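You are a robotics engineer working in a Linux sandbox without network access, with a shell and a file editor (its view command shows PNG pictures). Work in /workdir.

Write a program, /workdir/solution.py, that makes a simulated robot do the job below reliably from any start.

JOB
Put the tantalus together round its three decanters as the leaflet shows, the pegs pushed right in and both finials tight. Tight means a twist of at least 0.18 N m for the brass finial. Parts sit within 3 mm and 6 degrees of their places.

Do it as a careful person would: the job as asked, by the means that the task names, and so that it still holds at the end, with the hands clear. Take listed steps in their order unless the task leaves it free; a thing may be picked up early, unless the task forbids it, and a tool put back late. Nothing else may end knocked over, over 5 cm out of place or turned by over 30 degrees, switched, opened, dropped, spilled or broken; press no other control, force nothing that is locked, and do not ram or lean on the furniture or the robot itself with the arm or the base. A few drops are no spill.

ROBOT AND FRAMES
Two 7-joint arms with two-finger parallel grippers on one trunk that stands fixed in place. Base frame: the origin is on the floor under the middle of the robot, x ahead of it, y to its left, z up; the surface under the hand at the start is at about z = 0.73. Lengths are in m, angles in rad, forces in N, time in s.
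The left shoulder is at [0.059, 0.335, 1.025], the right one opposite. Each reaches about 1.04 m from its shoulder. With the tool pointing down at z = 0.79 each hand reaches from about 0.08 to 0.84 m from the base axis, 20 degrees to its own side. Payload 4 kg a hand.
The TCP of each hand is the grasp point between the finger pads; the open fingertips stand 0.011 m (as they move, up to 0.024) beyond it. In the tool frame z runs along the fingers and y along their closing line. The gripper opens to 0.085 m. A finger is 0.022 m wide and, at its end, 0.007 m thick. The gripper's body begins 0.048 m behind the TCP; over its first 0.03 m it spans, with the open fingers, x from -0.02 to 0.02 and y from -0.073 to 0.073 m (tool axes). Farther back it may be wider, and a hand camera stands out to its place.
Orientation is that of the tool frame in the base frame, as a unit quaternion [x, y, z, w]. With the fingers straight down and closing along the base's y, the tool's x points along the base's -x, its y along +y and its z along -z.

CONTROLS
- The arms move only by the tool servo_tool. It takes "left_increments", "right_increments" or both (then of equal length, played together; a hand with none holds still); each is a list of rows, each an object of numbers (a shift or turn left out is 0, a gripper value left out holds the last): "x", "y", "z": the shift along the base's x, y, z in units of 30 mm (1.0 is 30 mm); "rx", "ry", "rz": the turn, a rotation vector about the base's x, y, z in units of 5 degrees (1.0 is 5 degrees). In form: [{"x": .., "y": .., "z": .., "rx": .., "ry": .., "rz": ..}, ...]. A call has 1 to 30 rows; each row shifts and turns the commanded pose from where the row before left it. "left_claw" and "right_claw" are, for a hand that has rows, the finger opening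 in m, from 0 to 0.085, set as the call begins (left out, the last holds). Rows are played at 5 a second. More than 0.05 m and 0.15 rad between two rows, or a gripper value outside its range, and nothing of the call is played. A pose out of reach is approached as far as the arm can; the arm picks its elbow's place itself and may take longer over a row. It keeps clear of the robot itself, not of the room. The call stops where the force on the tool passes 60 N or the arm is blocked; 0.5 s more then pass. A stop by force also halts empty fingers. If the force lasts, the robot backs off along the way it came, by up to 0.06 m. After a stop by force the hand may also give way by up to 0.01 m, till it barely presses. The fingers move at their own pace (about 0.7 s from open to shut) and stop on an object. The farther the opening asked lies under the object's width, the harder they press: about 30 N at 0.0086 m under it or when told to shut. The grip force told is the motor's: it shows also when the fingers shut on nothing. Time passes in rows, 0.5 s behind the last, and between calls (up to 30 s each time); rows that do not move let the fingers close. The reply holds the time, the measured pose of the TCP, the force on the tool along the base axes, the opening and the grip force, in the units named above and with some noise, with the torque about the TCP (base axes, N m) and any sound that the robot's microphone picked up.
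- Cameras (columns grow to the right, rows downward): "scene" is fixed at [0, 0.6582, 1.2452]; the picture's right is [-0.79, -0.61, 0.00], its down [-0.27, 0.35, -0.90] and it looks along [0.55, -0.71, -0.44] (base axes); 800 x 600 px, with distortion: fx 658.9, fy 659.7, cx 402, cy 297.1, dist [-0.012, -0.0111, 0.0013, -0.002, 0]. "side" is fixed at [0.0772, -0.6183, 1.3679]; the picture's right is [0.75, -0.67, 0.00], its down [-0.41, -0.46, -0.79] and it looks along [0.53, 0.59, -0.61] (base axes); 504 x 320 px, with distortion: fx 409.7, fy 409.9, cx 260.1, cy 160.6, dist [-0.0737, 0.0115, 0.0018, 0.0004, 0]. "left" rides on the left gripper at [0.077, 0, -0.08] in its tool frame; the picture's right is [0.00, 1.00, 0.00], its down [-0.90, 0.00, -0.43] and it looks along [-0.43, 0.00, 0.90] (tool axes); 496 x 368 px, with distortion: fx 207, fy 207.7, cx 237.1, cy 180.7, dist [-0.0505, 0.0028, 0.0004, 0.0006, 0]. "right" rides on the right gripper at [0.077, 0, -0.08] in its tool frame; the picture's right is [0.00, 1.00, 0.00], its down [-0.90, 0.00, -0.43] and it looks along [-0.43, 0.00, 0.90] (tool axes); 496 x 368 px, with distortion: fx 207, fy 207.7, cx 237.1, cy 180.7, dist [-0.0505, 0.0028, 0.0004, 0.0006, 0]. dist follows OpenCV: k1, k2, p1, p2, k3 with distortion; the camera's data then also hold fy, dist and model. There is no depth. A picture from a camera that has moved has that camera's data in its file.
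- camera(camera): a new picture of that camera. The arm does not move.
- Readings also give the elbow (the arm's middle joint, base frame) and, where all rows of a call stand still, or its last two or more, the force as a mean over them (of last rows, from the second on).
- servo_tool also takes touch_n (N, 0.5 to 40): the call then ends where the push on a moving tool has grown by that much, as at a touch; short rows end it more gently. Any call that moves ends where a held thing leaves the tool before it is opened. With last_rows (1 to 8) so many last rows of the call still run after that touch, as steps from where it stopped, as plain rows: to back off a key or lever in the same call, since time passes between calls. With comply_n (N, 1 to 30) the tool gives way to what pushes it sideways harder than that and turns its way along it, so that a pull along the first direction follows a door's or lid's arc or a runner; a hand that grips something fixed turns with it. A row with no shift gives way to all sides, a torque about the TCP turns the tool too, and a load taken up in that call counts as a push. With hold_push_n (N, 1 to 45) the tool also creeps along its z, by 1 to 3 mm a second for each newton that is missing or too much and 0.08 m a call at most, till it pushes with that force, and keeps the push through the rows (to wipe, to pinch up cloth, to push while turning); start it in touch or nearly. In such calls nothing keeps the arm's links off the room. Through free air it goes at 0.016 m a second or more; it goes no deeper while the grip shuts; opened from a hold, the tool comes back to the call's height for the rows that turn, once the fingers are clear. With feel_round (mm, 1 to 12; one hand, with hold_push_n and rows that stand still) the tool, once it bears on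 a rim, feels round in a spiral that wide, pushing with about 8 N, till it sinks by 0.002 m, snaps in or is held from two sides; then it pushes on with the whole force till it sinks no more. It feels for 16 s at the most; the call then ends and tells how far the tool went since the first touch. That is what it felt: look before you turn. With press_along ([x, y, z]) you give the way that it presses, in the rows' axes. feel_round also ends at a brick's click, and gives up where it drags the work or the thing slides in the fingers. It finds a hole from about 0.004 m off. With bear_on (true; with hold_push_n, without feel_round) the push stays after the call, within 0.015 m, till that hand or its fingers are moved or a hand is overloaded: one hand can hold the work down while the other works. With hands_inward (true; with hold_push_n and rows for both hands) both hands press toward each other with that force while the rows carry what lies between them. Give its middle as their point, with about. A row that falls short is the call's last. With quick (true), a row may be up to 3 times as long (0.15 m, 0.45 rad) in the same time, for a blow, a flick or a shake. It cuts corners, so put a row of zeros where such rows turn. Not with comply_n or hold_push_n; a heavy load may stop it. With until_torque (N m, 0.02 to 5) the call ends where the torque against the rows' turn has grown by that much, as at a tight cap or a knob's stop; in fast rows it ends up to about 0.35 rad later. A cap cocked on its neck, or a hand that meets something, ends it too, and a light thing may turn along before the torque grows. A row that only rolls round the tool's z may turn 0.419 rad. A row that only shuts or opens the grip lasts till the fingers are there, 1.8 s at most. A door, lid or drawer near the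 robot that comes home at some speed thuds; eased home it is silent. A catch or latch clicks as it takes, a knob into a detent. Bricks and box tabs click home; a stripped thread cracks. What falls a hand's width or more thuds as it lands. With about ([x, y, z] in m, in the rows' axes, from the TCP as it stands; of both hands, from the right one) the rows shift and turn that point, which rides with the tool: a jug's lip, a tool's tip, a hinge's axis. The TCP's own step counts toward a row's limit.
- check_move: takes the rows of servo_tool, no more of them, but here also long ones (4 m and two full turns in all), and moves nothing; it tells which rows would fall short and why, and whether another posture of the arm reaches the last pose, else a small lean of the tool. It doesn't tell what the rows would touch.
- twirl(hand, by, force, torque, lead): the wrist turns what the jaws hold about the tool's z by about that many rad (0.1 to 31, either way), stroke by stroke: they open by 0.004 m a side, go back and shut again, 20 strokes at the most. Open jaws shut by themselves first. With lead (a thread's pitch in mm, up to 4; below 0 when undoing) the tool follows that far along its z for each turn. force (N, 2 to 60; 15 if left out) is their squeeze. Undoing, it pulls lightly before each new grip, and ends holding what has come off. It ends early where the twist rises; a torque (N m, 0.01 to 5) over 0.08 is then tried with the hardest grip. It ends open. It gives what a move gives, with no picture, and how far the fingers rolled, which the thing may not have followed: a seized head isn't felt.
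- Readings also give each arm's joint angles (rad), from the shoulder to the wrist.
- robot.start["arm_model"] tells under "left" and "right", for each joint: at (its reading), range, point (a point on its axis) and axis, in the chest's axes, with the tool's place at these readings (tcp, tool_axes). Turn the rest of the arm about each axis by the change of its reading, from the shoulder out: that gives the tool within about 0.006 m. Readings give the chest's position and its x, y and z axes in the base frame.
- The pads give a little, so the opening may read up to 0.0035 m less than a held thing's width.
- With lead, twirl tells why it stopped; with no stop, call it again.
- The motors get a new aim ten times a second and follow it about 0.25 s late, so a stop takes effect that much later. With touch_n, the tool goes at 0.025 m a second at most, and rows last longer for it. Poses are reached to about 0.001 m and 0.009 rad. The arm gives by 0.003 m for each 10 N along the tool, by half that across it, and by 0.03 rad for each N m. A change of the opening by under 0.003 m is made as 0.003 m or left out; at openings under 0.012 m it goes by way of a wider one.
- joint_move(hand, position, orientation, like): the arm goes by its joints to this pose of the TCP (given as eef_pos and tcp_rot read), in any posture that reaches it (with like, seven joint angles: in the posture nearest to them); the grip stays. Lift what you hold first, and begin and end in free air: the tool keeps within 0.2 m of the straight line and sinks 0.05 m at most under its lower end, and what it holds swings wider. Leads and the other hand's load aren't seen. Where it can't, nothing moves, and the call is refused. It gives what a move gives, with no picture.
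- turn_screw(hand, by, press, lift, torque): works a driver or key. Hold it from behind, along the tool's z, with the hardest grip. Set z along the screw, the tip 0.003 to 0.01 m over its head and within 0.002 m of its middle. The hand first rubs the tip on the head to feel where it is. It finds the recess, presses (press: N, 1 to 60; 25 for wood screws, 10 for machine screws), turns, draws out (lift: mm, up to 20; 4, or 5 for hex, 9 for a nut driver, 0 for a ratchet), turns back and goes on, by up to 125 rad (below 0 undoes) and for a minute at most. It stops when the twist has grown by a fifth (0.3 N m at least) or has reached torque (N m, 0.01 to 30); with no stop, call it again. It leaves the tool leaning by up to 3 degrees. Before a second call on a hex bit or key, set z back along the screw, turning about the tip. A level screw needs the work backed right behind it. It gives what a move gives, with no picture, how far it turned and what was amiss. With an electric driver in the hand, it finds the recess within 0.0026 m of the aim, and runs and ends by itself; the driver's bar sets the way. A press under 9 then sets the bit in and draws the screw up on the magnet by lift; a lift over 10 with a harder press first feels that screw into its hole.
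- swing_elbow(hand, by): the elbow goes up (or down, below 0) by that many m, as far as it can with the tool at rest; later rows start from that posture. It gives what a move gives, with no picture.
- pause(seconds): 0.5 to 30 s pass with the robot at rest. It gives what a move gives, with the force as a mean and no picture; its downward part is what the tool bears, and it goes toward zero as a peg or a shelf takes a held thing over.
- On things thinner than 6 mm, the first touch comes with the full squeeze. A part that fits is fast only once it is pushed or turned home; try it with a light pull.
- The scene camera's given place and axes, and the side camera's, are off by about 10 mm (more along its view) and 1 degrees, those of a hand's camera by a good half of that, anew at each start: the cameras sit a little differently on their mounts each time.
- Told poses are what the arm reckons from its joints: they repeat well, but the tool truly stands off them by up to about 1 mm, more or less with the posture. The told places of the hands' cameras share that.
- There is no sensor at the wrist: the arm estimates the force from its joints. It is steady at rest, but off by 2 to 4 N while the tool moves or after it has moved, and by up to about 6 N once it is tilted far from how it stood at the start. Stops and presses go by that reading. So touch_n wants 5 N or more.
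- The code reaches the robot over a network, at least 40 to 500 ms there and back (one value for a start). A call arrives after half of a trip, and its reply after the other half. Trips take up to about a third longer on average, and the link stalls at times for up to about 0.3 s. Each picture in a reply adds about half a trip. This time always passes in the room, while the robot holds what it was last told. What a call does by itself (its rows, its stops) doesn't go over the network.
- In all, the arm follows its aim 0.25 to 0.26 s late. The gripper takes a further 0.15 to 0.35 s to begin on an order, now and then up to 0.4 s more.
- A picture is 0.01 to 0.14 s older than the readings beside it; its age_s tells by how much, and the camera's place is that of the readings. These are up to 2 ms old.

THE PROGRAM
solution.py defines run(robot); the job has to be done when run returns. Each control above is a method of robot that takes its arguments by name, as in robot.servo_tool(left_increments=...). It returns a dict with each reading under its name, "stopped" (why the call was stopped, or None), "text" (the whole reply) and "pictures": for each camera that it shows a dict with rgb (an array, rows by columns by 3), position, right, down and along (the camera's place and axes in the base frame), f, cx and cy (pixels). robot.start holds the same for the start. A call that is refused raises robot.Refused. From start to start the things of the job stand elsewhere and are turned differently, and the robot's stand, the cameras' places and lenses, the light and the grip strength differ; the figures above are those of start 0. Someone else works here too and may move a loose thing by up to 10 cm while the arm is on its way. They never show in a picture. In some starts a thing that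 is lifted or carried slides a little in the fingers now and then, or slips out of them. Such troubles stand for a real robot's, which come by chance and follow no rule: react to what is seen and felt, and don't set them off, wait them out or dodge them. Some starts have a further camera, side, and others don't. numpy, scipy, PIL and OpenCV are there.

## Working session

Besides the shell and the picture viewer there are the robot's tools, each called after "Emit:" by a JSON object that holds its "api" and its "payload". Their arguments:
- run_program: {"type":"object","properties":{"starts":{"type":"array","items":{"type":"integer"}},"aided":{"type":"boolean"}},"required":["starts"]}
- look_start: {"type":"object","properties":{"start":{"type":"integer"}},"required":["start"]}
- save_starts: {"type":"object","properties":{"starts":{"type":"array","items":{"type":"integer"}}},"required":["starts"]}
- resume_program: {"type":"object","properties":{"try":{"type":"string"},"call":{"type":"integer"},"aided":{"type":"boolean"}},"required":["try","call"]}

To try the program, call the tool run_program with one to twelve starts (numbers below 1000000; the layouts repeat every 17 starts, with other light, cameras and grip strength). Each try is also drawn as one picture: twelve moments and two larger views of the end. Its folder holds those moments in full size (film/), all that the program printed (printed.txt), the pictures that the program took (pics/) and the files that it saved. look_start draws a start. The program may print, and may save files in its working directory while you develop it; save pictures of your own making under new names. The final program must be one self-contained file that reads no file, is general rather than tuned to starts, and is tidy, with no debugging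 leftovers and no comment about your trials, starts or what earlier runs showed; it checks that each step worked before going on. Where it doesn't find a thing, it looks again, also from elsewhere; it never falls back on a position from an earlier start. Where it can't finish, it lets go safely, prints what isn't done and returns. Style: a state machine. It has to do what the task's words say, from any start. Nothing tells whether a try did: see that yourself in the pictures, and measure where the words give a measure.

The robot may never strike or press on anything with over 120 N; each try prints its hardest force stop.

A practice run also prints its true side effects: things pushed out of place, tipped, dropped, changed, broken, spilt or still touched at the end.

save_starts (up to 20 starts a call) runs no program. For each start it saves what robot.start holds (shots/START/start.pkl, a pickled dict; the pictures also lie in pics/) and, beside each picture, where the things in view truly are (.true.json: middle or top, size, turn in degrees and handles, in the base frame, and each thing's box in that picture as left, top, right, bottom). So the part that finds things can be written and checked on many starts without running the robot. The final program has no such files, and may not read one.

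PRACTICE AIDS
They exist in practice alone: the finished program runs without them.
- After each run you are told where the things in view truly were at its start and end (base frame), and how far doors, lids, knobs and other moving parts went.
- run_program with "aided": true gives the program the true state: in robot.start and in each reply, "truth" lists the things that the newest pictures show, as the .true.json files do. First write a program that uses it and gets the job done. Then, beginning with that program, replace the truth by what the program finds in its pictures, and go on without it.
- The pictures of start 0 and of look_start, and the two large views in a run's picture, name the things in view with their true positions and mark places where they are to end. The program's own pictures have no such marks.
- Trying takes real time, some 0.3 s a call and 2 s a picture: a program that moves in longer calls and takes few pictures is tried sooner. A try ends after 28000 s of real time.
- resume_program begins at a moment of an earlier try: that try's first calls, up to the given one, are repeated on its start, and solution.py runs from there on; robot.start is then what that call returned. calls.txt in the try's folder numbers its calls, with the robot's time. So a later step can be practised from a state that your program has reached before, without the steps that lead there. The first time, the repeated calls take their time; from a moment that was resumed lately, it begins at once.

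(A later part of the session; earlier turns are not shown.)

```bash
cd /workdir && cat src/h_job.py
```

```text
# ---------------------------------------------------------------- the job

TWIST, THREAD_PITCH = 0.25, 1 * MM
MOST_SETBACKS, MOST_ROUNDS = 12, 70


class Job(Worker):
    """The state machine: each state does one piece of work and names the state that follows."""

    def __init__(self, robot):
        super().__init__(robot)
        self.steps, self.plinth_placed = leaflet(self.world), False
        self.slots = list(itertools.chain(*self.steps.values()))
        self.rounds, self.setbacks = Counter(), Counter()

    def run(self):
        state = "survey"
        while state != "end":
            self.rounds[state] += 1
            try:
                state = getattr(self, state)()
            except Setback as setback:
                print(f"{state}: {setback}")
                stage = sum(len(self.open_slots(step)) for step in self.steps)
                self.setbacks[stage] += 1
                if isinstance(setback, Blocked) or self.setbacks[stage] % 3 == 0:
                    self.world.plinth.sure = False
                state = "recover" if self.setbacks[stage] <= MOST_SETBACKS else "give_up"
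            if self.rounds[state] > MOST_ROUNDS:
                state = "give_up"

    # ---- states

    def survey(self):
        """Look over the table, first from high up and then closer, and find what is not known."""
        world, first = self.world, self.rounds["survey"] == 1
        views = [view for arm in self.arms.values() for view in self.look_over(arm, self.rounds["survey"] - 1)]
        volume = Volume(views)
        world.note_table(*volume.table_top())
        mounts = [arm.mount for arm in self.arms.values()] if world.plinth.pose is None else []
        self.find_plinth(views, volume, mounts)
        self.verify(views)
        lost = world.lost(world.parts)
        world.search([part for part in lost if part.shape in (LEAFLET, BAR, POST, DECANTER)], views, volume)
        if first or world.lost(lost):
            for hand in HANDS[::-1]:
                views += self.look_round(world.plinth.centre - 0.04 * X, 0.13, [hand])
            world.put(world.plinth, world.refit(world.plinth, world.plinth.pose, views, 6, mounts=mounts)[0])
            self.verify(views)
            world.peg_rest.sure &= all(peg.pose is not None for peg in world.pegs)
            world.search(world.lost(world.parts), views, Volume(views))
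        for part in lost:
            if part.sure and part in world.pieces and not (first and self.lies_as_usual(part)):
                world.reorient(part, self.look_round(part.centre, 0.08) or views)
        world.table |= cv2.dilate(footprints(world.around(*world.fixtures)), np.ones((11, 11)))
        if world.lost(world.pieces):
            raise Setback("not found: " + ", ".join(part.name for part in world.lost(world.pieces)))
        for slot in self.unseen(views):
            self.find_stray(slot, views, volume)
        return "review" if all(part.sure for part in world.fixtures) or self.rounds["survey"] > 2 else "survey"

    def review(self):
        """Look from all sides at what was being fitted; if it is not in its slot, it is lost."""
        for slot in self.slots:
            if (part := slot.part) and not slot.done and all(host.done for host in slot.hosts):
                part.sure = self.measure(slot, self.look_closely(part)) < abs(slot.depth)
                part.slot = slot if part.sure else None
        return "seek"

    def seek(self):
        """Look for a lost part round the place where it was last."""
        world = self.world
        for part in world.lost(world.pieces)[:1]:
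            views = self.look_round(np.r_[part.centre[:2], TABLE], 0.24 if part.shape is POST else 0.18)
            self.verify(views)
            world.search([part], views, Volume(views), area_round(part.centre, 0.2))
            if part.sure:
                world.reorient(part, self.look_round(part.centre, 0.08) or views)
            return "seek" if part.sure and part.snags % 3 != 2 else "survey"
        return "make_room"

    def make_room(self):
        """Take the bar from behind the plinth, where the work will shut it off.

        If there is no room for it, that waits until the posts have left the table.
        """
        world = self.world
        if not self.open_slots("pegs"):
            self.keep_free = []
            return "posts"
        self.keep_free = [Part("room to work", WORK_ROOM, pose=work_pose(world, self.steps))]
        if gaps(BAR.spheres(), world.bar.pose, self.keep_free) > 0:
            return "posts"
        if world.bar.snags > 1 and self.open_slots("posts"):
            return "posts"
        self.bring(world.bar)
        return "make_room"

    def posts(self):
        if self.stand_in_place("posts"):
            return "make_room"
        return "pegs" if self.plinth_placed else "move_plinth"

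    def move_plinth(self):
        """Slide the plinth to where nothing fixed is before the peg holes."""
        world, plinth = self.world, self.world.plinth
        goal = work_pose(world, self.steps) if self.open_slots("pegs") else plinth.pose
        self.plinth_placed = stride(between(plinth.pose, goal)) < MM
        if self.plinth_placed:
            return "pegs"
        self.keep_free[0].pose = goal
        if self.clear_away(PLINTH_BERTH, np.array(straight(plinth.pose, goal, 6))):
            return "move_plinth"
        arm, tool = self.approach(plinth.pose @ WEB_GRIPS, WEB + SLACK, [plinth])
        if not arm:
            raise Setback("the hands don't get at the plinth")
        hold, arm.way_back = inv(plinth.pose) @ tool, arm.pose
        self.spot(plinth, [self.see(arm)], 10 * MM)
        self.settle(arm, backed(plinth.pose @ hold))
        self.creep(arm, plinth.pose @ hold, "plinth")
        self.set_claw(arm, 0)
        try:
            self.slide(arm, goal @ hold, 4 * MM, touch_n=15)
        finally:
            world.put(plinth, at_rest(PLINTH, arm.pose @ inv(hold)))
        self.let_go(arm)
        self.spot(plinth, [self.see(arm)])
        return "move_plinth"

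    def pegs(self):
        """Push a peg right in, with the other hand behind the plinth."""
        world, plinth = self.world, self.world.plinth
        for slot in self.open_slots("pegs")[:1]:
            peg = self.part_for(slot)
            options = teams(slot, plinth.pose, world.around(plinth, peg))
            if not options:
                return self.clear_lane(slot, peg)
            pushers = {pusher for _, pusher, _ in options}
            if slot.part:
                arm, _ = self.approach((peg.pose @ PUSHER)[None], 40 * MM, [peg], pushers)
                if not arm:
                    raise Setback("the hands don't get at the peg")
            else:
                arm = self.fetch(slot, pushers)
            if arm:
                self.locate(slot, [self.see(arm)])
                stay, options = self.other(arm), teams(slot, plinth.pose, world.around(plinth, peg), 1.5 * MM)
                self.back_up(stay, [tool for _, pusher, tool in options if pusher == arm.hand])
                if arm.load:
                    self.feed(arm, stay, slot)
                slot.done = self.drive_home(arm, stay, slot)
                self.slide(stay, shift(10 * MM * plinth.pose[:3, 1]) @ stay.pose)
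                self.withdraw(stay)
                if not slot.done:
                    raise Setback("the peg is not right in")
            return "pegs"
        self.keep_free = []
        return "decanters"

    def decanters(self):
        return "decanters" if self.stand_in_place("decanters") else "stoppers"

    def stoppers(self):
        """Push a stopper into its decanter: in the fingers and then, if need be, with their tips."""
        for slot in self.open_slots("stoppers")[:1]:
            if slot.part:
                self.press_on_top(slot)
            elif arm := self.fetch(slot):
                self.insert(arm, slot)
                self.let_go(arm)
                self.inspect(slot, arm)
            return "stoppers"
        return "bar"

    def bar(self):
        return "bar" if self.stand_in_place("bar") else "finials"

    def finials(self):
        """Start a finial on its stud, or twirl one that is started until it is tight."""
        for slot in self.open_slots("finials")[:1]:
            if slot.part:
                self.tighten(slot)
            elif arm := self.fetch(slot):
                self.insert(arm, slot)
                arm.load, arm.way_back = None, backed(arm.pose)
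                self.screw_down(arm, slot, 4.0)
                self.withdraw(arm)
                self.inspect(slot, arm)
            return "finials"
        return "check"

    def check(self):
        """Look the whole over: a peg that has worked out gets a push, a missing part a search."""
        world = self.world
        if self.rounds["check"] == 1:
            views = self.look_round(world.plinth.centre + 0.1 * Z, 0.2)
            for slot in self.steps["pegs"]:
                near = world.best_views(slot.part, slot.part.pose, views)
                slot.done = len(near) < 2 or not 2.5 * MM < self.measure(slot, near) < np.inf
            if self.unseen(views):
                return "survey"
        return "make_room" if any(map(self.open_slots, self.steps)) else "finish"

    def recover(self):
        """Get both hands free and empty, so that the work can go on from what is there."""
        arms = sorted(self.arms.values(), key=lambda arm: arm.load is not None)
        for arm in arms:
            if arm.load and arm.load.slot:
                arm.load, arm.way_back = None, backed(arm.pose)
            if not arm.load and 4 * MM < arm.width:
                self.set_claw(arm, arm.width + 6 * MM)
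        inside = {arm: straight(arm.pose, arm.way_back, 12) for arm in arms if arm.way_back is not None}
        for arm in inside:
            arm.way_back = None
        self.world.plinth.sure &= len(inside) < 2
        if inside:
            self.play(inside)
        for arm in arms:
            if arm.load:
                self.put_anywhere(arm)
            self.park(arm)
        known = self.world.plinth.sure and all(part.pose is not None for part in self.world.pieces)
        return "review" if known else "survey"

    def give_up(self):
        """Let go safely, as far as that can be done, and tell what is left."""
        try:
            self.recover()
        except Setback as setback:
            print(f"giving up: {setback}")
            for arm in self.arms.values():
                self.set_down_here(arm)
        left = [f"{len(slots)} of the {step}" for step in self.steps if (slots := self.open_slots(step))]
        print("Not done: " + ", ".join(left) if left else "All parts are in, but could not be checked.")
        return "end"

    def finish(self):
        for arm in self.arms.values():
            self.park(arm)
        print("The tantalus is together.")
        return "end"

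    # ---- pieces of work

    def open_slots(self, step):
        """The slots of a step that are still to do: the begun ones, then those with the nearest parts."""
        def farness(slot):
            return min((part.centre[0] for part in slot.parts if part.sure), default=0) - bool(slot.part)

        return sorted((slot for slot in self.steps[step] if not slot.done), key=farness)

    def find_plinth(self, views, volume, mounts):
        """Find the plinth; the first time, that also shows how the cameras sit on the hands."""
        world, plinth = self.world, self.world.plinth
        poses = volume.candidates(plinth, PLINTH.rests[0], FLOOR.reshape(-1, 3), 1)
        for pose in ([] if mounts else [plinth.pose]) + poses:
            pose, quality = world.refit(plinth, PLINTH.like(pose, turn(-Z * np.pi / 2)), views, 12, mounts=mounts)
            if quality > 0.55:
                return world.put(plinth, pose)
        for mount in mounts:
            mount[:] = UPRIGHT
        raise Setback("the plinth is not found")

    def verify(self, views):
        """Bring the places of the loose parts up to date; those that are gone become unsure."""
        for part in self.world.loose():
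            near = self.world.best_views(part, part.pose, views)
            if len(near) > 1:
                part.pose, quality = self.world.refit(part, part.pose, near, 6)
                part.sure = quality > FOUND

    def unseen(self, views):
        """The slots that are done, but that don't show their parts in the views."""
        def shows(part):
            near = self.world.best_views(part, part.pose, views)
            return not near or self.world.refit(part, part.pose, near, 3, doubt(SEATED, part.pose))[1] > 0.45

        return [slot for slot in self.slots if slot.done and not shows(slot.part)]

    def find_stray(self, slot, views, volume):
        """Open a slot again if its part is found lying elsewhere; what was on it is then in doubt."""
        part = slot.part
        stray = Part(part.name, part.shape, part.colour)
        self.world.search([stray], views, volume, area_round(part.centre, 0.4))
        if (stray.sure and self.world.reorient(stray, self.look_closely(stray)) > 0.55
                and slot in self.unseen(self.look_closely(part))):
            print(f"the {part.name} has come out of its place")
            part.pose, part.slot, slot.done = stray.pose, None, False
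            for rider in self.slots:
                if rider.part and slot in rider.hosts:
                    rider.done = rider.part.sure = False

    @staticmethod
    def lies_as_usual(part):
        usual = IN_GROOVE if part.shape is PEG else part.shape.rests[0]
        return abs(part.pose[2, 2] - usual[2, 2]) < 0.1 and abs(part.pose[2, 3] - TABLE - usual[2, 3]) < 4 * MM

    def part_for(self, slot):
        """The part that is in a slot, or else the handiest of those that may go there."""
        place = slot.place(self.world.plinth.pose)[:3, 3]
        return slot.part or min((part for part in slot.parts if not part.slot),
                                key=lambda part: (part.snags, norm(part.centre - place)))

    def fetch(self, slot, hands=HANDS):
        """Do the next move toward filling a slot; gives the arm if it holds the part before it.

        A tight-fitting part that is found in the slot already is not pulled out again.
        """
        part, home = self.part_for(slot), slot.place(self.world.plinth.pose)
        local = inv(home) @ part.pose
        out = local[2, 3] * np.sign(slot.depth)
        if slot.short and norm(local[:2, 3]) < 4 * MM and local[2, 2] > 0.99 and out < abs(slot.depth):
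            part.slot, slot.out = slot, out
            return None
        part.dropped_in = [] if part.shape is PEG else [shift(Z * slot.short) @ slot.pose]
        stop_short = home[:3, 2] * min(slot.short, 0)
        return self.bring(part, Goal(shift(stop_short) @ home, slot.way_out(home) - stop_short, hands))

    def stand_in_place(self, step):
        """Work on the next part of a step that only has to be set in; tells whether there is one."""
        for slot in self.open_slots(step)[:1]:
            if not slot.part and (arm := self.fetch(slot)):
                self.insert(arm, slot)
                slot.out = 0
                self.let_go(arm)
                self.inspect(slot, arm)
            if part := slot.part:
                slot.done = slot.out < 4 * MM
                if not slot.done:
                    part.slot = None
                    raise Setback(f"the {part.name} does not sit right")
                part.pose[2, 3] -= slot.out
            return True
        return False

    def clear_lane(self, slot, peg):
        """Move a loose part that keeps the hands from a peg hole, or else the plinth."""
        world, pose = self.world, self.world.plinth.pose
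        options = teams(slot, pose, world.around(world.plinth, peg, *world.loose()))
        if not options:
            return "move_plinth"
        home, backstop = pose @ slot.pose, shift(10 * MM * pose[:3, 1]) @ options[0][2]
        lane = shift(np.outer((0, 0.5, 1), slot.way_out(home))) @ home @ PUSHER
        behind = np.array([options[0][2], backstop, backed(backstop, HOVER / 2), backed(backstop)])
        if not (self.clear_away(ROUND_A_PEG, lane, [peg]) or self.clear_away(SHUT, behind, [peg])):
            raise Setback("the way to the peg hole can't be cleared")
        return "pegs"

    def press_on_top(self, slot):
        """Press a stopper down with the shut fingertips, until these feel it to be home."""
        part, home = slot.part, slot.place(self.world.plinth.pose)
        top = apply(home, Z * (STOPPER.high[2] + tip_reach(0)))[0]
        tools = shift(top + Z * (slot.out + 6 * MM)) @ STOPPER.spins @ DOWN
        arm, tool = self.approach(tools, 0, [part], hover=22 * MM)
        if not arm:
            raise Setback(f"the hands don't get at the {part.name}")
        arm.way_back = arm.pose
        self.slide(arm, tool, 5 * MM, touch_n=7)
        for limit in (22, 34, 48):
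            _, force = self.push(arm, -Z, arm.pose[2, 3] - top[2] + 6 * MM, limit)
            slot.out = arm.pose[2, 3] - top[2]
            if slot.out < 1.5 * MM:
                break
        self.withdraw(arm)
        if force < limit:
            raise Setback(f"the {part.name} is not felt in its place")
        self.world.put(part, shift(Z * slot.out) @ home)
        slot.done = slot.out < 3 * MM
        if not slot.done:
            raise Setback(f"the {part.name} does not go right down")

    def screw_down(self, arm, slot, by):
        """Twirl the finial between the fingers by an angle; tells whether it got tight."""
        reply = self.call("twirl", hand=arm.hand, by=by, torque=TWIST, lead=THREAD_PITCH / MM)
        slot.out = max(0, slot.out - THREAD_PITCH * reply.get("fingers rolled", 0) / (2 * np.pi))
        if reply["stopped"] and "torque asked" not in reply["stopped"]:
            raise Setback(reply["stopped"])
        return bool(reply["stopped"])

    def tighten(self, slot):
        """Grip a finial afresh over its stud and twirl it until the twist is reached."""
        part, grip = slot.part, min(HOLDS[FINIAL], key=lambda hold: hold.cost)
        arm, tool = self.approach(shift(part.pose[:3, 3]) @ FINIAL.spins @ grip.pose, grip.width + SLACK, [part])
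        if not arm:
            raise Setback("the hands don't get at the finial")
        tool[:3, 3] = part.pose[:3, 3] + grip.pose[:3, 3]
        arm.way_back = backed(tool)
        self.settle(arm, arm.way_back)
        self.creep(arm, tool, part.name)
        self.settle(arm, tool)
        tight = any(self.screw_down(arm, slot, 12.0) for _ in range(5))
        self.let_go(arm)
        slot.done = (tight and slot.out < 2.5 * MM) or (self.inspect(slot, arm) < 4.5 * MM and tight)
        if not slot.done:
            raise Setback("the finial is not tight")

    def set_down_here(self, arm):
        """As a last resort, lower the load onto whatever is under it and leave it there."""
        try:
            if arm.load:
                self.lower(arm, shift(Z * -headroom(arm.spheres(), arm.pose)) @ arm.pose)
                self.let_go(arm)
        except Setback as setback:
            print(f"giving up: {setback}")


def run(robot):
    Job(robot).run()
```

```bash
cd /workdir && cat src/c_search.py
```

```text
# ---------------------------------------------------------------- finding the parts

CORNER, CELL, CELLS = np.array([0.1, -0.9, TABLE]), np.array([5, 5, 8]) * MM, (220, 300, 19)
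FLOOR = (CORNER + CELL * grid(*map(np.arange, CELLS[:2]), [0])).reshape(*CELLS[:2], 3)


def to_cells(points):
    """The indices of the floor cells under points."""
    cells = np.round((points[..., :2] - CORNER[:2]) / CELL[:2]).astype(int)
    return tuple(np.moveaxis(cells.clip(0, np.array(CELLS[:2]) - 1), -1, 0))


def footprints(parts):
    """The mask of the floor cells that lie under parts."""
    mask = np.zeros(CELLS[:2], np.uint8)
    for part in parts:
        rows, columns = to_cells(apply(part.pose, part.shape.skin))
        cv2.fillConvexPoly(mask, cv2.convexHull(np.c_[columns, rows].astype(np.int32)), 1)
    return mask


def table_light(views):
    """The colour of the lit table top, which fills most of the space ahead of the robot."""
    points = grid(np.arange(0.5, 0.7, 0.01), np.arange(-0.5, 0.2, 0.01), [TABLE])
    found = []
    for view in views:
        pixels = view.project(points)
        found.append(view.sample(view.light, pixels[None])[0][view.shows(points, pixels)])
    found = np.vstack(found)
    return np.median(found[found[:, 1] >= np.median(found[:, 1])], axis=0)


class Volume:
    """Cells over the table, each with how far the views agree that it shows each colour."""

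    def __init__(self, views):
        self.cells = np.zeros((len(COLOURS), *CELLS), np.float16)
        for k in range(CELLS[2]):
            layer = FLOOR + Z * k * CELL[2]
            total = sum(view.sample(view.colours, view.project(layer), cv2.INTER_NEAREST)
                        / np.float32(255) for view in views)
            self.cells[..., k] = np.moveaxis(total[..., :-1] / (total[..., -1:] + 0.3), -1, 0)

    def table_top(self):
        """The mask of the floor cells where the table is bare, and two opposite corners of it."""
        seen = self.cells[COLOURS.index("table"), :, :, 0].astype(np.float32)
        bare = cv2.morphologyEx((seen > 0.6).astype(np.uint8), cv2.MORPH_OPEN, np.ones((5, 5)))
        _, labels = cv2.connectedComponents(cv2.dilate(bare, np.ones((9, 9))))
        bare *= labels == np.bincount(labels[bare > 0], minlength=1).argmax()
        rows = cv2.morphologyEx(bare, cv2.MORPH_OPEN, np.ones((13, 13))).any(1)
        places = FLOOR[rows][:, seen[rows].sum(0) > rows.sum() / 4, :2]
        if not places.size:
            raise Setback("the table is not in view")
        return bare, np.array([places[0, 0], places[-1, -1]])

    def take_out(self, part):
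        """Empty the cells that a known part accounts for."""
        near = norm(FLOOR[..., :2] - part.centre[:2], axis=-1) < norm(part.shape.half) + 0.01
        points = FLOOR[near][:, None] + np.outer(np.arange(CELLS[2]) * CELL[2], Z)
        free = part.shape.distance(apply(inv(part.pose), points)) > 4 * MM
        self.cells[COLOURS.index(part.colour)][near] *= free

    def candidates(self, part, rest, places, count):
        """Poses, at some of the places, in which the part fills cells of its colour and no others."""
        cells = self.cells[COLOURS.index(part.colour)].astype(np.float32)
        strides = np.array(cells.strides) // cells.itemsize
        reach = np.ones([2 * int(part.shape.half.min() / CELL[0] + 1) + 1] * 2)
        low = cv2.dilate(cells[..., :7].max(-1), reach) > 0.2
        places = places[(cells[..., 12] > 0.15 if part.shape is LEAFLET else low)[to_cells(places)]]
        starts = np.round((places - CORNER) / CELL).astype(int) @ strides

        def scores(which, probes):
            filled, spilt = (cells.take(starts[which, None] + p, mode="clip") for p in probes)
            return filled.mean(1) - spilt.mean(1)

        points = [apply(rest, p) for p in part.shape.probes(part.colour)]
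        points = [p[(p[:, 2] > -3 * MM) & (p[:, 2] < 0.14)] for p in points]
        ways = int(np.clip(norm(points[0][:, :2], axis=1).max() / (2 * MM), 16, 90))
        found, chosen = [], []
        for heading in headings(part.shape, rest, ways):
            probes = [np.round(apply(heading, p) / CELL).astype(int) @ strides for p in points]
            best = np.argsort(-scores(slice(None), [p[::7] for p in probes]))[:150]
            found += [(score, places[k], heading @ rest) for score, k in zip(scores(best, probes), best)]
        for score, place, way in sorted(found, key=lambda entry: -entry[0])[:1500]:
            if score > 0.08 and len(chosen) < count and not any(
                    norm(p - place) < 0.02 and w[:, 2] @ way[:, 2] > 0 for p, w in chosen):
                chosen.append((place, way))
        return [shift(place) @ way for place, way in chosen]


def headings(shape, rest, count):
    """Turns about the vertical; a round part that stands on end needs but one."""
    count = 1 if shape.round and abs(rest[2, 2]) > 0.99 else count
    return turn(np.outer(np.arange(count) * 2 * np.pi / count, Z))


def agreement(part, pose, views, others):
    """How much of what the views show of a part, taken to be at a pose, has its colour."""
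    points = apply(pose, part.shape.probes(part.colour)[0])
    total = np.zeros(len(COLOURS) + 1)
    for view in views:
        pixels = view.project(points)
        seen = view.shows(points, pixels, others)
        total += view.sample(view.colours, pixels[None], cv2.INTER_NEAREST)[0][seen].sum(0) / 255
    return total[COLOURS.index(part.colour)] / (total[-1] + 2)


def lying(shape, pose):
    """A pose turned about the part's axis so that its y is level, where that changes nothing."""
    if not shape.round:
        return pose
    level = np.cross(Z, pose[:3, 2]) if abs(pose[2, 2]) < 0.99 else Y - pose[:3, 2] * pose[1, 2]
    result = pose.copy()
    result[:3, :2] = np.c_[np.cross(unit(level), pose[:3, 2]), unit(level)]
    return result


def at_rest(shape, pose):
    """The nearest pose in which the shape rests on the table."""
    pose = lying(shape, pose)
    rests = [rest @ spin for rest in shape.rests for spin in (UPRIGHT, turn(Z * np.pi))]
    rest = max(rests, key=lambda T: T[2, :3] @ pose[2, :3])
    level = pose[:3, :3] @ rest[:3, :3].T
    heading = np.arctan2(level[1, 0] - level[0, 1], level[0, 0] + level[1, 1])
    return shift([*apply(pose, shape.middle)[0, :2], TABLE]) @ turn(Z * heading) @ rest


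def resting(shape, pose):
    """Whether a pose is one in which the shape rests on the table."""
    return stride(between(shape.like(at_rest(shape, pose), pose), pose)) < MM


def slid(shape, pose, shifts):
    """A pose shifted level along the shape's length, by each of some amounts."""
    return shift(np.outer(shifts, pose[:3, shape.half.argmax()] * (1, 1, 0))) @ pose


def stride(steps):
    """How far any point of a hand or a part moves, roughly, for shifts and turns."""
    return norm(steps[..., :3], axis=-1) + 0.15 * norm(steps[..., 3:], axis=-1)


ORDER = ("green", "red", "blue")
FLAT_TOPPED = (PLINTH, RACK, PEG_REST)
IN_GROOVE = shift(np.array([-47, 0, 16.3]) * MM) @ turn(Y * np.pi / 2)
GROOVES = [turn(Z * way) @ shift(Y * y * MM) @ IN_GROOVE for way in (0, np.pi) for y in (-28, 28)]
FOUND, FARTHEST = 0.35, 0.95
SLIDE_MARGINS = {POST: 0.08, BAR: 0.08, PEG: 0.12, DECANTER: 0.1, STOPPER: 0.13, FINIAL: 0.2}


def area_round(point, radius):
    return norm(FLOOR[..., :2] - point[:2], axis=-1) < radius


class World:
    """What is known of the table and of the things on it."""

    def __init__(self):
        self.plinth, self.bar = Part("plinth", PLINTH, "wood"), Part("bar", BAR, "wood")
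        self.posts = [Part("post", POST, "wood") for _ in range(2)]
        self.pegs = [Part("peg", PEG, "brass") for _ in range(2)]
        self.finials = [Part("finial", FINIAL, "brass") for _ in range(2)]
        self.decanters = [Part(f"{colour} decanter", DECANTER, colour) for colour in ORDER]
        self.stoppers = [Part(f"{colour} stopper", STOPPER, colour) for colour in ORDER]
        self.peg_rest, self.lamps = Part("peg rest", PEG_REST, "seam"), Part("wall lamps", LAMPS, "brass")
        self.fixtures = [Part("leaflet", LEAFLET, "paper"), Part("rack", RACK, "seam"), self.peg_rest, self.lamps]
        self.pieces = [self.bar, *self.posts, *self.decanters, *self.stoppers,
                       *self.pegs, *self.finials]
        self.parts = [self.plinth, *self.fixtures, *self.pieces]
        self.table, self.top = np.zeros(CELLS[:2], np.uint8), np.zeros((0, 2))

    def note_table(self, bare, corners):
        """Add to what is known of the table: the mask of its free cells and its corners.

        The wall lamps that overhang it are counted from its near left corner.
        """
        corners = np.vstack([self.top, corners])
        self.top = np.array([corners.min(0), corners.max(0)])
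        self.table |= bare & self.over_table(FLOOR, 0.01)
        self.put(self.lamps, shift([*self.top.diagonal(), TABLE]))

    def over_table(self, points, margin):
        return ((points[..., :2] > self.top[0] - margin) & (points[..., :2] < self.top[1] + margin)).all(-1)

    def around(self, *left_out):
        """The things whose place is known, but for some; a plinth in doubt counts where it was."""
        return [part for part in self.parts if part not in left_out
                and (part.sure or (part is self.plinth and part.pose is not None))]

    def lost(self, among):
        return [part for part in among if not part.sure and not part.slot]

    def loose(self):
        return [part for part in self.pieces if part.sure and not part.slot]

    def clearance(self, parts):
        """For each floor cell, the distance to parts, to unknown things and to the table's rim."""
        free = np.pad(self.table & self.over_table(FLOOR, -0.01) & (1 - footprints(parts)), 1)
        return cv2.distanceTransform(free, cv2.DIST_L2, 5)[1:-1, 1:-1] * CELL[0]

    def ground(self, area):
        """The places in an area where a thing could lie: on the table, and on other things."""
        heights = np.where(self.over_table(FLOOR, 0.005), 0.0, -1.0)
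        for part in self.around():
            near = footprints([part]) > 0
            local = apply(inv(part.pose), FLOOR[near] + 5 * MM * Z)
            top = np.full(len(local), part.shape.high[2] if part.shape in FLAT_TOPPED else -1)
            for x, y, radius, floor in part.shape.holes if part is self.plinth else ():
                top[norm(local[:, :2] - (x, y), axis=1) < radius] = floor
            covered = (part.shape.distance(local) < 0) | (part.shape is LEAFLET)
            heights[near] = np.where(covered, top, heights[near])
        places = FLOOR + heights[..., None] * Z
        return places[area & (heights == 0)], places[area & (heights > 0)]

    def put(self, part, pose):
        """Note a part's pose; what is fitted to the plinth goes with it."""
        for rider in self.pieces if part is self.plinth else ():
            if rider.slot:
                rider.pose = pose @ inv(part.pose) @ rider.pose
        part.pose, part.sure = pose, True

    def best_views(self, part, pose, views):
        """The five views that show a part at a pose best, of those that show a good deal of it."""
        points, others = apply(pose, part.shape.probes(part.colour)[0][::4]), self.around(part)
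        shown = {view: view.shows(points, view.project(points), others).mean() for view in views}
        return sorted((view for view in views if shown[view] > 0.15),
                      key=lambda view: -shown[view] / norm(view.pose[:3, 3] - points.mean(0)))[:5]

    def refit(self, part, pose, views, reach=8, firmness=LEVEL, mounts=()):
        """Fit a part from a pose on; gives the new pose and how well it matches, up to 1."""
        others = self.around(part)
        flat = firmness is LEVEL and resting(part.shape, pose)
        pose, share = fit_edges(views, part.shape, pose, firmness, others, reach, mounts)
        pose = at_rest(part.shape, pose) if flat else lying(part.shape, pose)
        enough = 0.25 if part.colour == "seam" else 0.67
        return pose, share * np.sqrt(min(1, agreement(part, pose, views, others) / enough))

    def follow_up(self, part, views, near=LEVEL, far=LEVEL):
        """Fit a part where it is thought to be or, if that matches clearly better, farther off.

        Cut glass shows so many edges that a free fit matches it almost anywhere, while the
        outline of a decanter shows only in part. A long part that has been shifted along
        itself still half matches where it was.
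        """
        def wide_fit(start):
            return self.refit(part, self.refit(part, start, views, 16, far)[0], views, 3, far)

        margin = 0.08 if far is LEVEL else 0.35 if part.colour in ORDER else 0.18
        fits = [(*self.refit(part, part.pose, views, 3, near), 0), (*wide_fit(part.pose), margin)]
        if far is LEVEL and part.colour == "wood" and fits[1][1] < 0.75:
            fits += [(*wide_fit(start), 0.2) for start in slid(part.shape, part.pose, np.linspace(-0.1, 0.1, 12))]
        pose, quality, _ = max(fits, key=lambda fit: fit[1] - fit[2])
        return part.shape.like(pose, part.pose), quality * (1.5 if part.shape is DECANTER else 1)

    def follow_load(self, part, view, taken_at):
        """The pose of a part in the fingers: where it was, or slid down between the pads.

        It may have slid as the tool stands now, as it stood at the taking, or on the way.
        """
        firmness = doubt(HELD_WOOD if part.colour == "wood" else HELD, view.tool)
        ups = [view.tool[:3, :3] @ unit(tool[2, :3] * (1, 0, 1)) for tool in (view.tool, taken_at)]
        ups = ups[:1] if ups[0] @ ups[1] > 0.9 else [*ups, unit(sum(ups))]
        best, best_merit = part.pose, FOUND
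        for sag, up in [(0, Z), *itertools.product((1.5, 3, 4.5, *range(6, 40, 2)), ups)]:
            if sag > 10 and best_merit > 0.6:
                break
            pose, quality = self.refit(part, shift(-sag * MM * up) @ part.pose, [view], 3, firmness)
            merit = quality - (SLIDE_MARGINS[part.shape] + 0.007 * sag if sag else 0)
            if merit > best_merit:
                best, best_merit = pose if sag or part.colour not in ORDER else part.pose, merit
        if part.shape is PEG and view.tool[:3, 0] @ best[:3, 2] < 0 and view.width > 12 * MM:
            pose, quality = fit_tip(view, best)
            best = pose if quality > 0.6 else best
        return part.shape.like(best, part.pose)

    def find_upright(self, part, pose, views):
        """Note just where a post or a decanter stands in the plinth, if the views show that."""
        if part.shape is DECANTER:
            pose, quality = fit_mouth(views, pose, self.around(part))
        else:
            pose, quality = fit_edges(views, POST, pose, STANDING, self.around(part), 4)
        if quality > (0.25 if part.shape is DECANTER else 0.4):
            part.pose = pose

    def reorient(self, part, views):
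        """Try every way in which a part can lie where it was found; gives how well the best matches."""
        height = max(0, apply(part.pose, part.shape.skin)[:, 2].min() - TABLE)
        place = shift([*part.centre[:2], TABLE + height * (height > 4 * MM)])
        fits = [self.refit(part, part.pose, views)]
        for rest in part.shape.rests if part.shape in (STOPPER, FINIAL) else ():
            fits += [self.refit(part, place @ heading @ rest, views) for heading in headings(part.shape, rest, 8)]
        pose = max(fits, key=lambda fit: fit[1])[0]
        level = self.refit(part, pose, views, 4)
        propped = self.refit(part, self.refit(part, pose, views, 6, PROPPED)[0], views, 4, PROPPED)
        part.pose, quality = propped if propped[1] > level[1] + 0.1 else level
        part.sure = quality > FOUND
        return quality

    def guesses(self, part, volume, area):
        """Poses that a part may be in, with their odds, the likeliest kinds first."""
        on_table, raised = self.ground(area & (part.shape is LEAFLET or FLOOR[..., 0] < FARTHEST))
        if part.shape is PEG and self.peg_rest.sure:
            yield from ((1.2, self.peg_rest.pose @ groove) for groove in GROOVES)
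        if part is self.peg_rest:
            pairs = volume.candidates(Part("pegs", PEG_PAIR, "brass"), IN_GROOVE, on_table, 5)
            yield from ((1.2, pair @ inv(GROOVES[0])) for pair in pairs)
        if part.pose is not None:
            yield 1, part.pose
            yield from ((1, self.plinth.pose @ pose) for pose in part.dropped_in)
        usual, *unusual = part.shape.rests
        kinds = [(1, usual, on_table, 5), *((0.75, rest, on_table, 3) for rest in unusual)]
        if part in self.pieces:
            kinds += [(0.65, rest, raised, 2) for rest in part.shape.rests]
        for odds, rest, places, count in kinds:
            yield from ((odds, pose) for pose in volume.candidates(part, rest, places, count))

    def search(self, wanted, views, volume, area=True):
        """Look for parts in an area, or all over the table; those that are found become sure."""
        for part in self.around():
            volume.take_out(part)
        for part in wanted:
            odds, pose = self.best_guess(part, self.guesses(part, volume, area), views)
            if odds and part.shape in (POST, BAR, PEG, PEG_REST, RACK):
                middle = shift(apply(pose, part.shape.middle)[0])
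                ways, shifts = (pose, middle @ turn(Z * np.pi) @ inv(middle) @ pose), np.arange(-2, 3) * 11 * MM
                rivals = [(odds, start) for way in ways for start in slid(part.shape, way, shifts)]
                odds, pose = self.best_guess(part, rivals, views)
            if odds:
                self.put(part, part.shape.like(pose, turn(Z * -np.pi / 2)) if part is self.plinth else pose)
                volume.take_out(part)

    def best_guess(self, part, guesses, views):
        """The odds and the fitted pose of the guess that matches best; odds of 0 if none does."""
        best, best_merit = (0, None), 0
        for odds, pose in guesses:
            if best_merit > 0.8 * odds and odds < min(1, best[0]):
                break
            near = self.best_views(part, pose, views)
            for pixels in (8, 8, 4):
                pose, quality = self.refit(part, pose, near, pixels)
            if quality > FOUND and odds * quality > best_merit and self.has_room(part, pose):
                best, best_merit = (odds, pose), odds * quality
        return best

    def has_room(self, part, pose):
        """Whether a part could be at a pose: over the table, and not within another part."""
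        points = apply(pose, part.shape.probes(part.colour)[0])
        return self.over_table(points.mean(0), 0) and all(
            (other.shape.distance(apply(inv(other.pose), points)) < -MM).mean() < 0.15
            for other in self.around(part, self.peg_rest))
```

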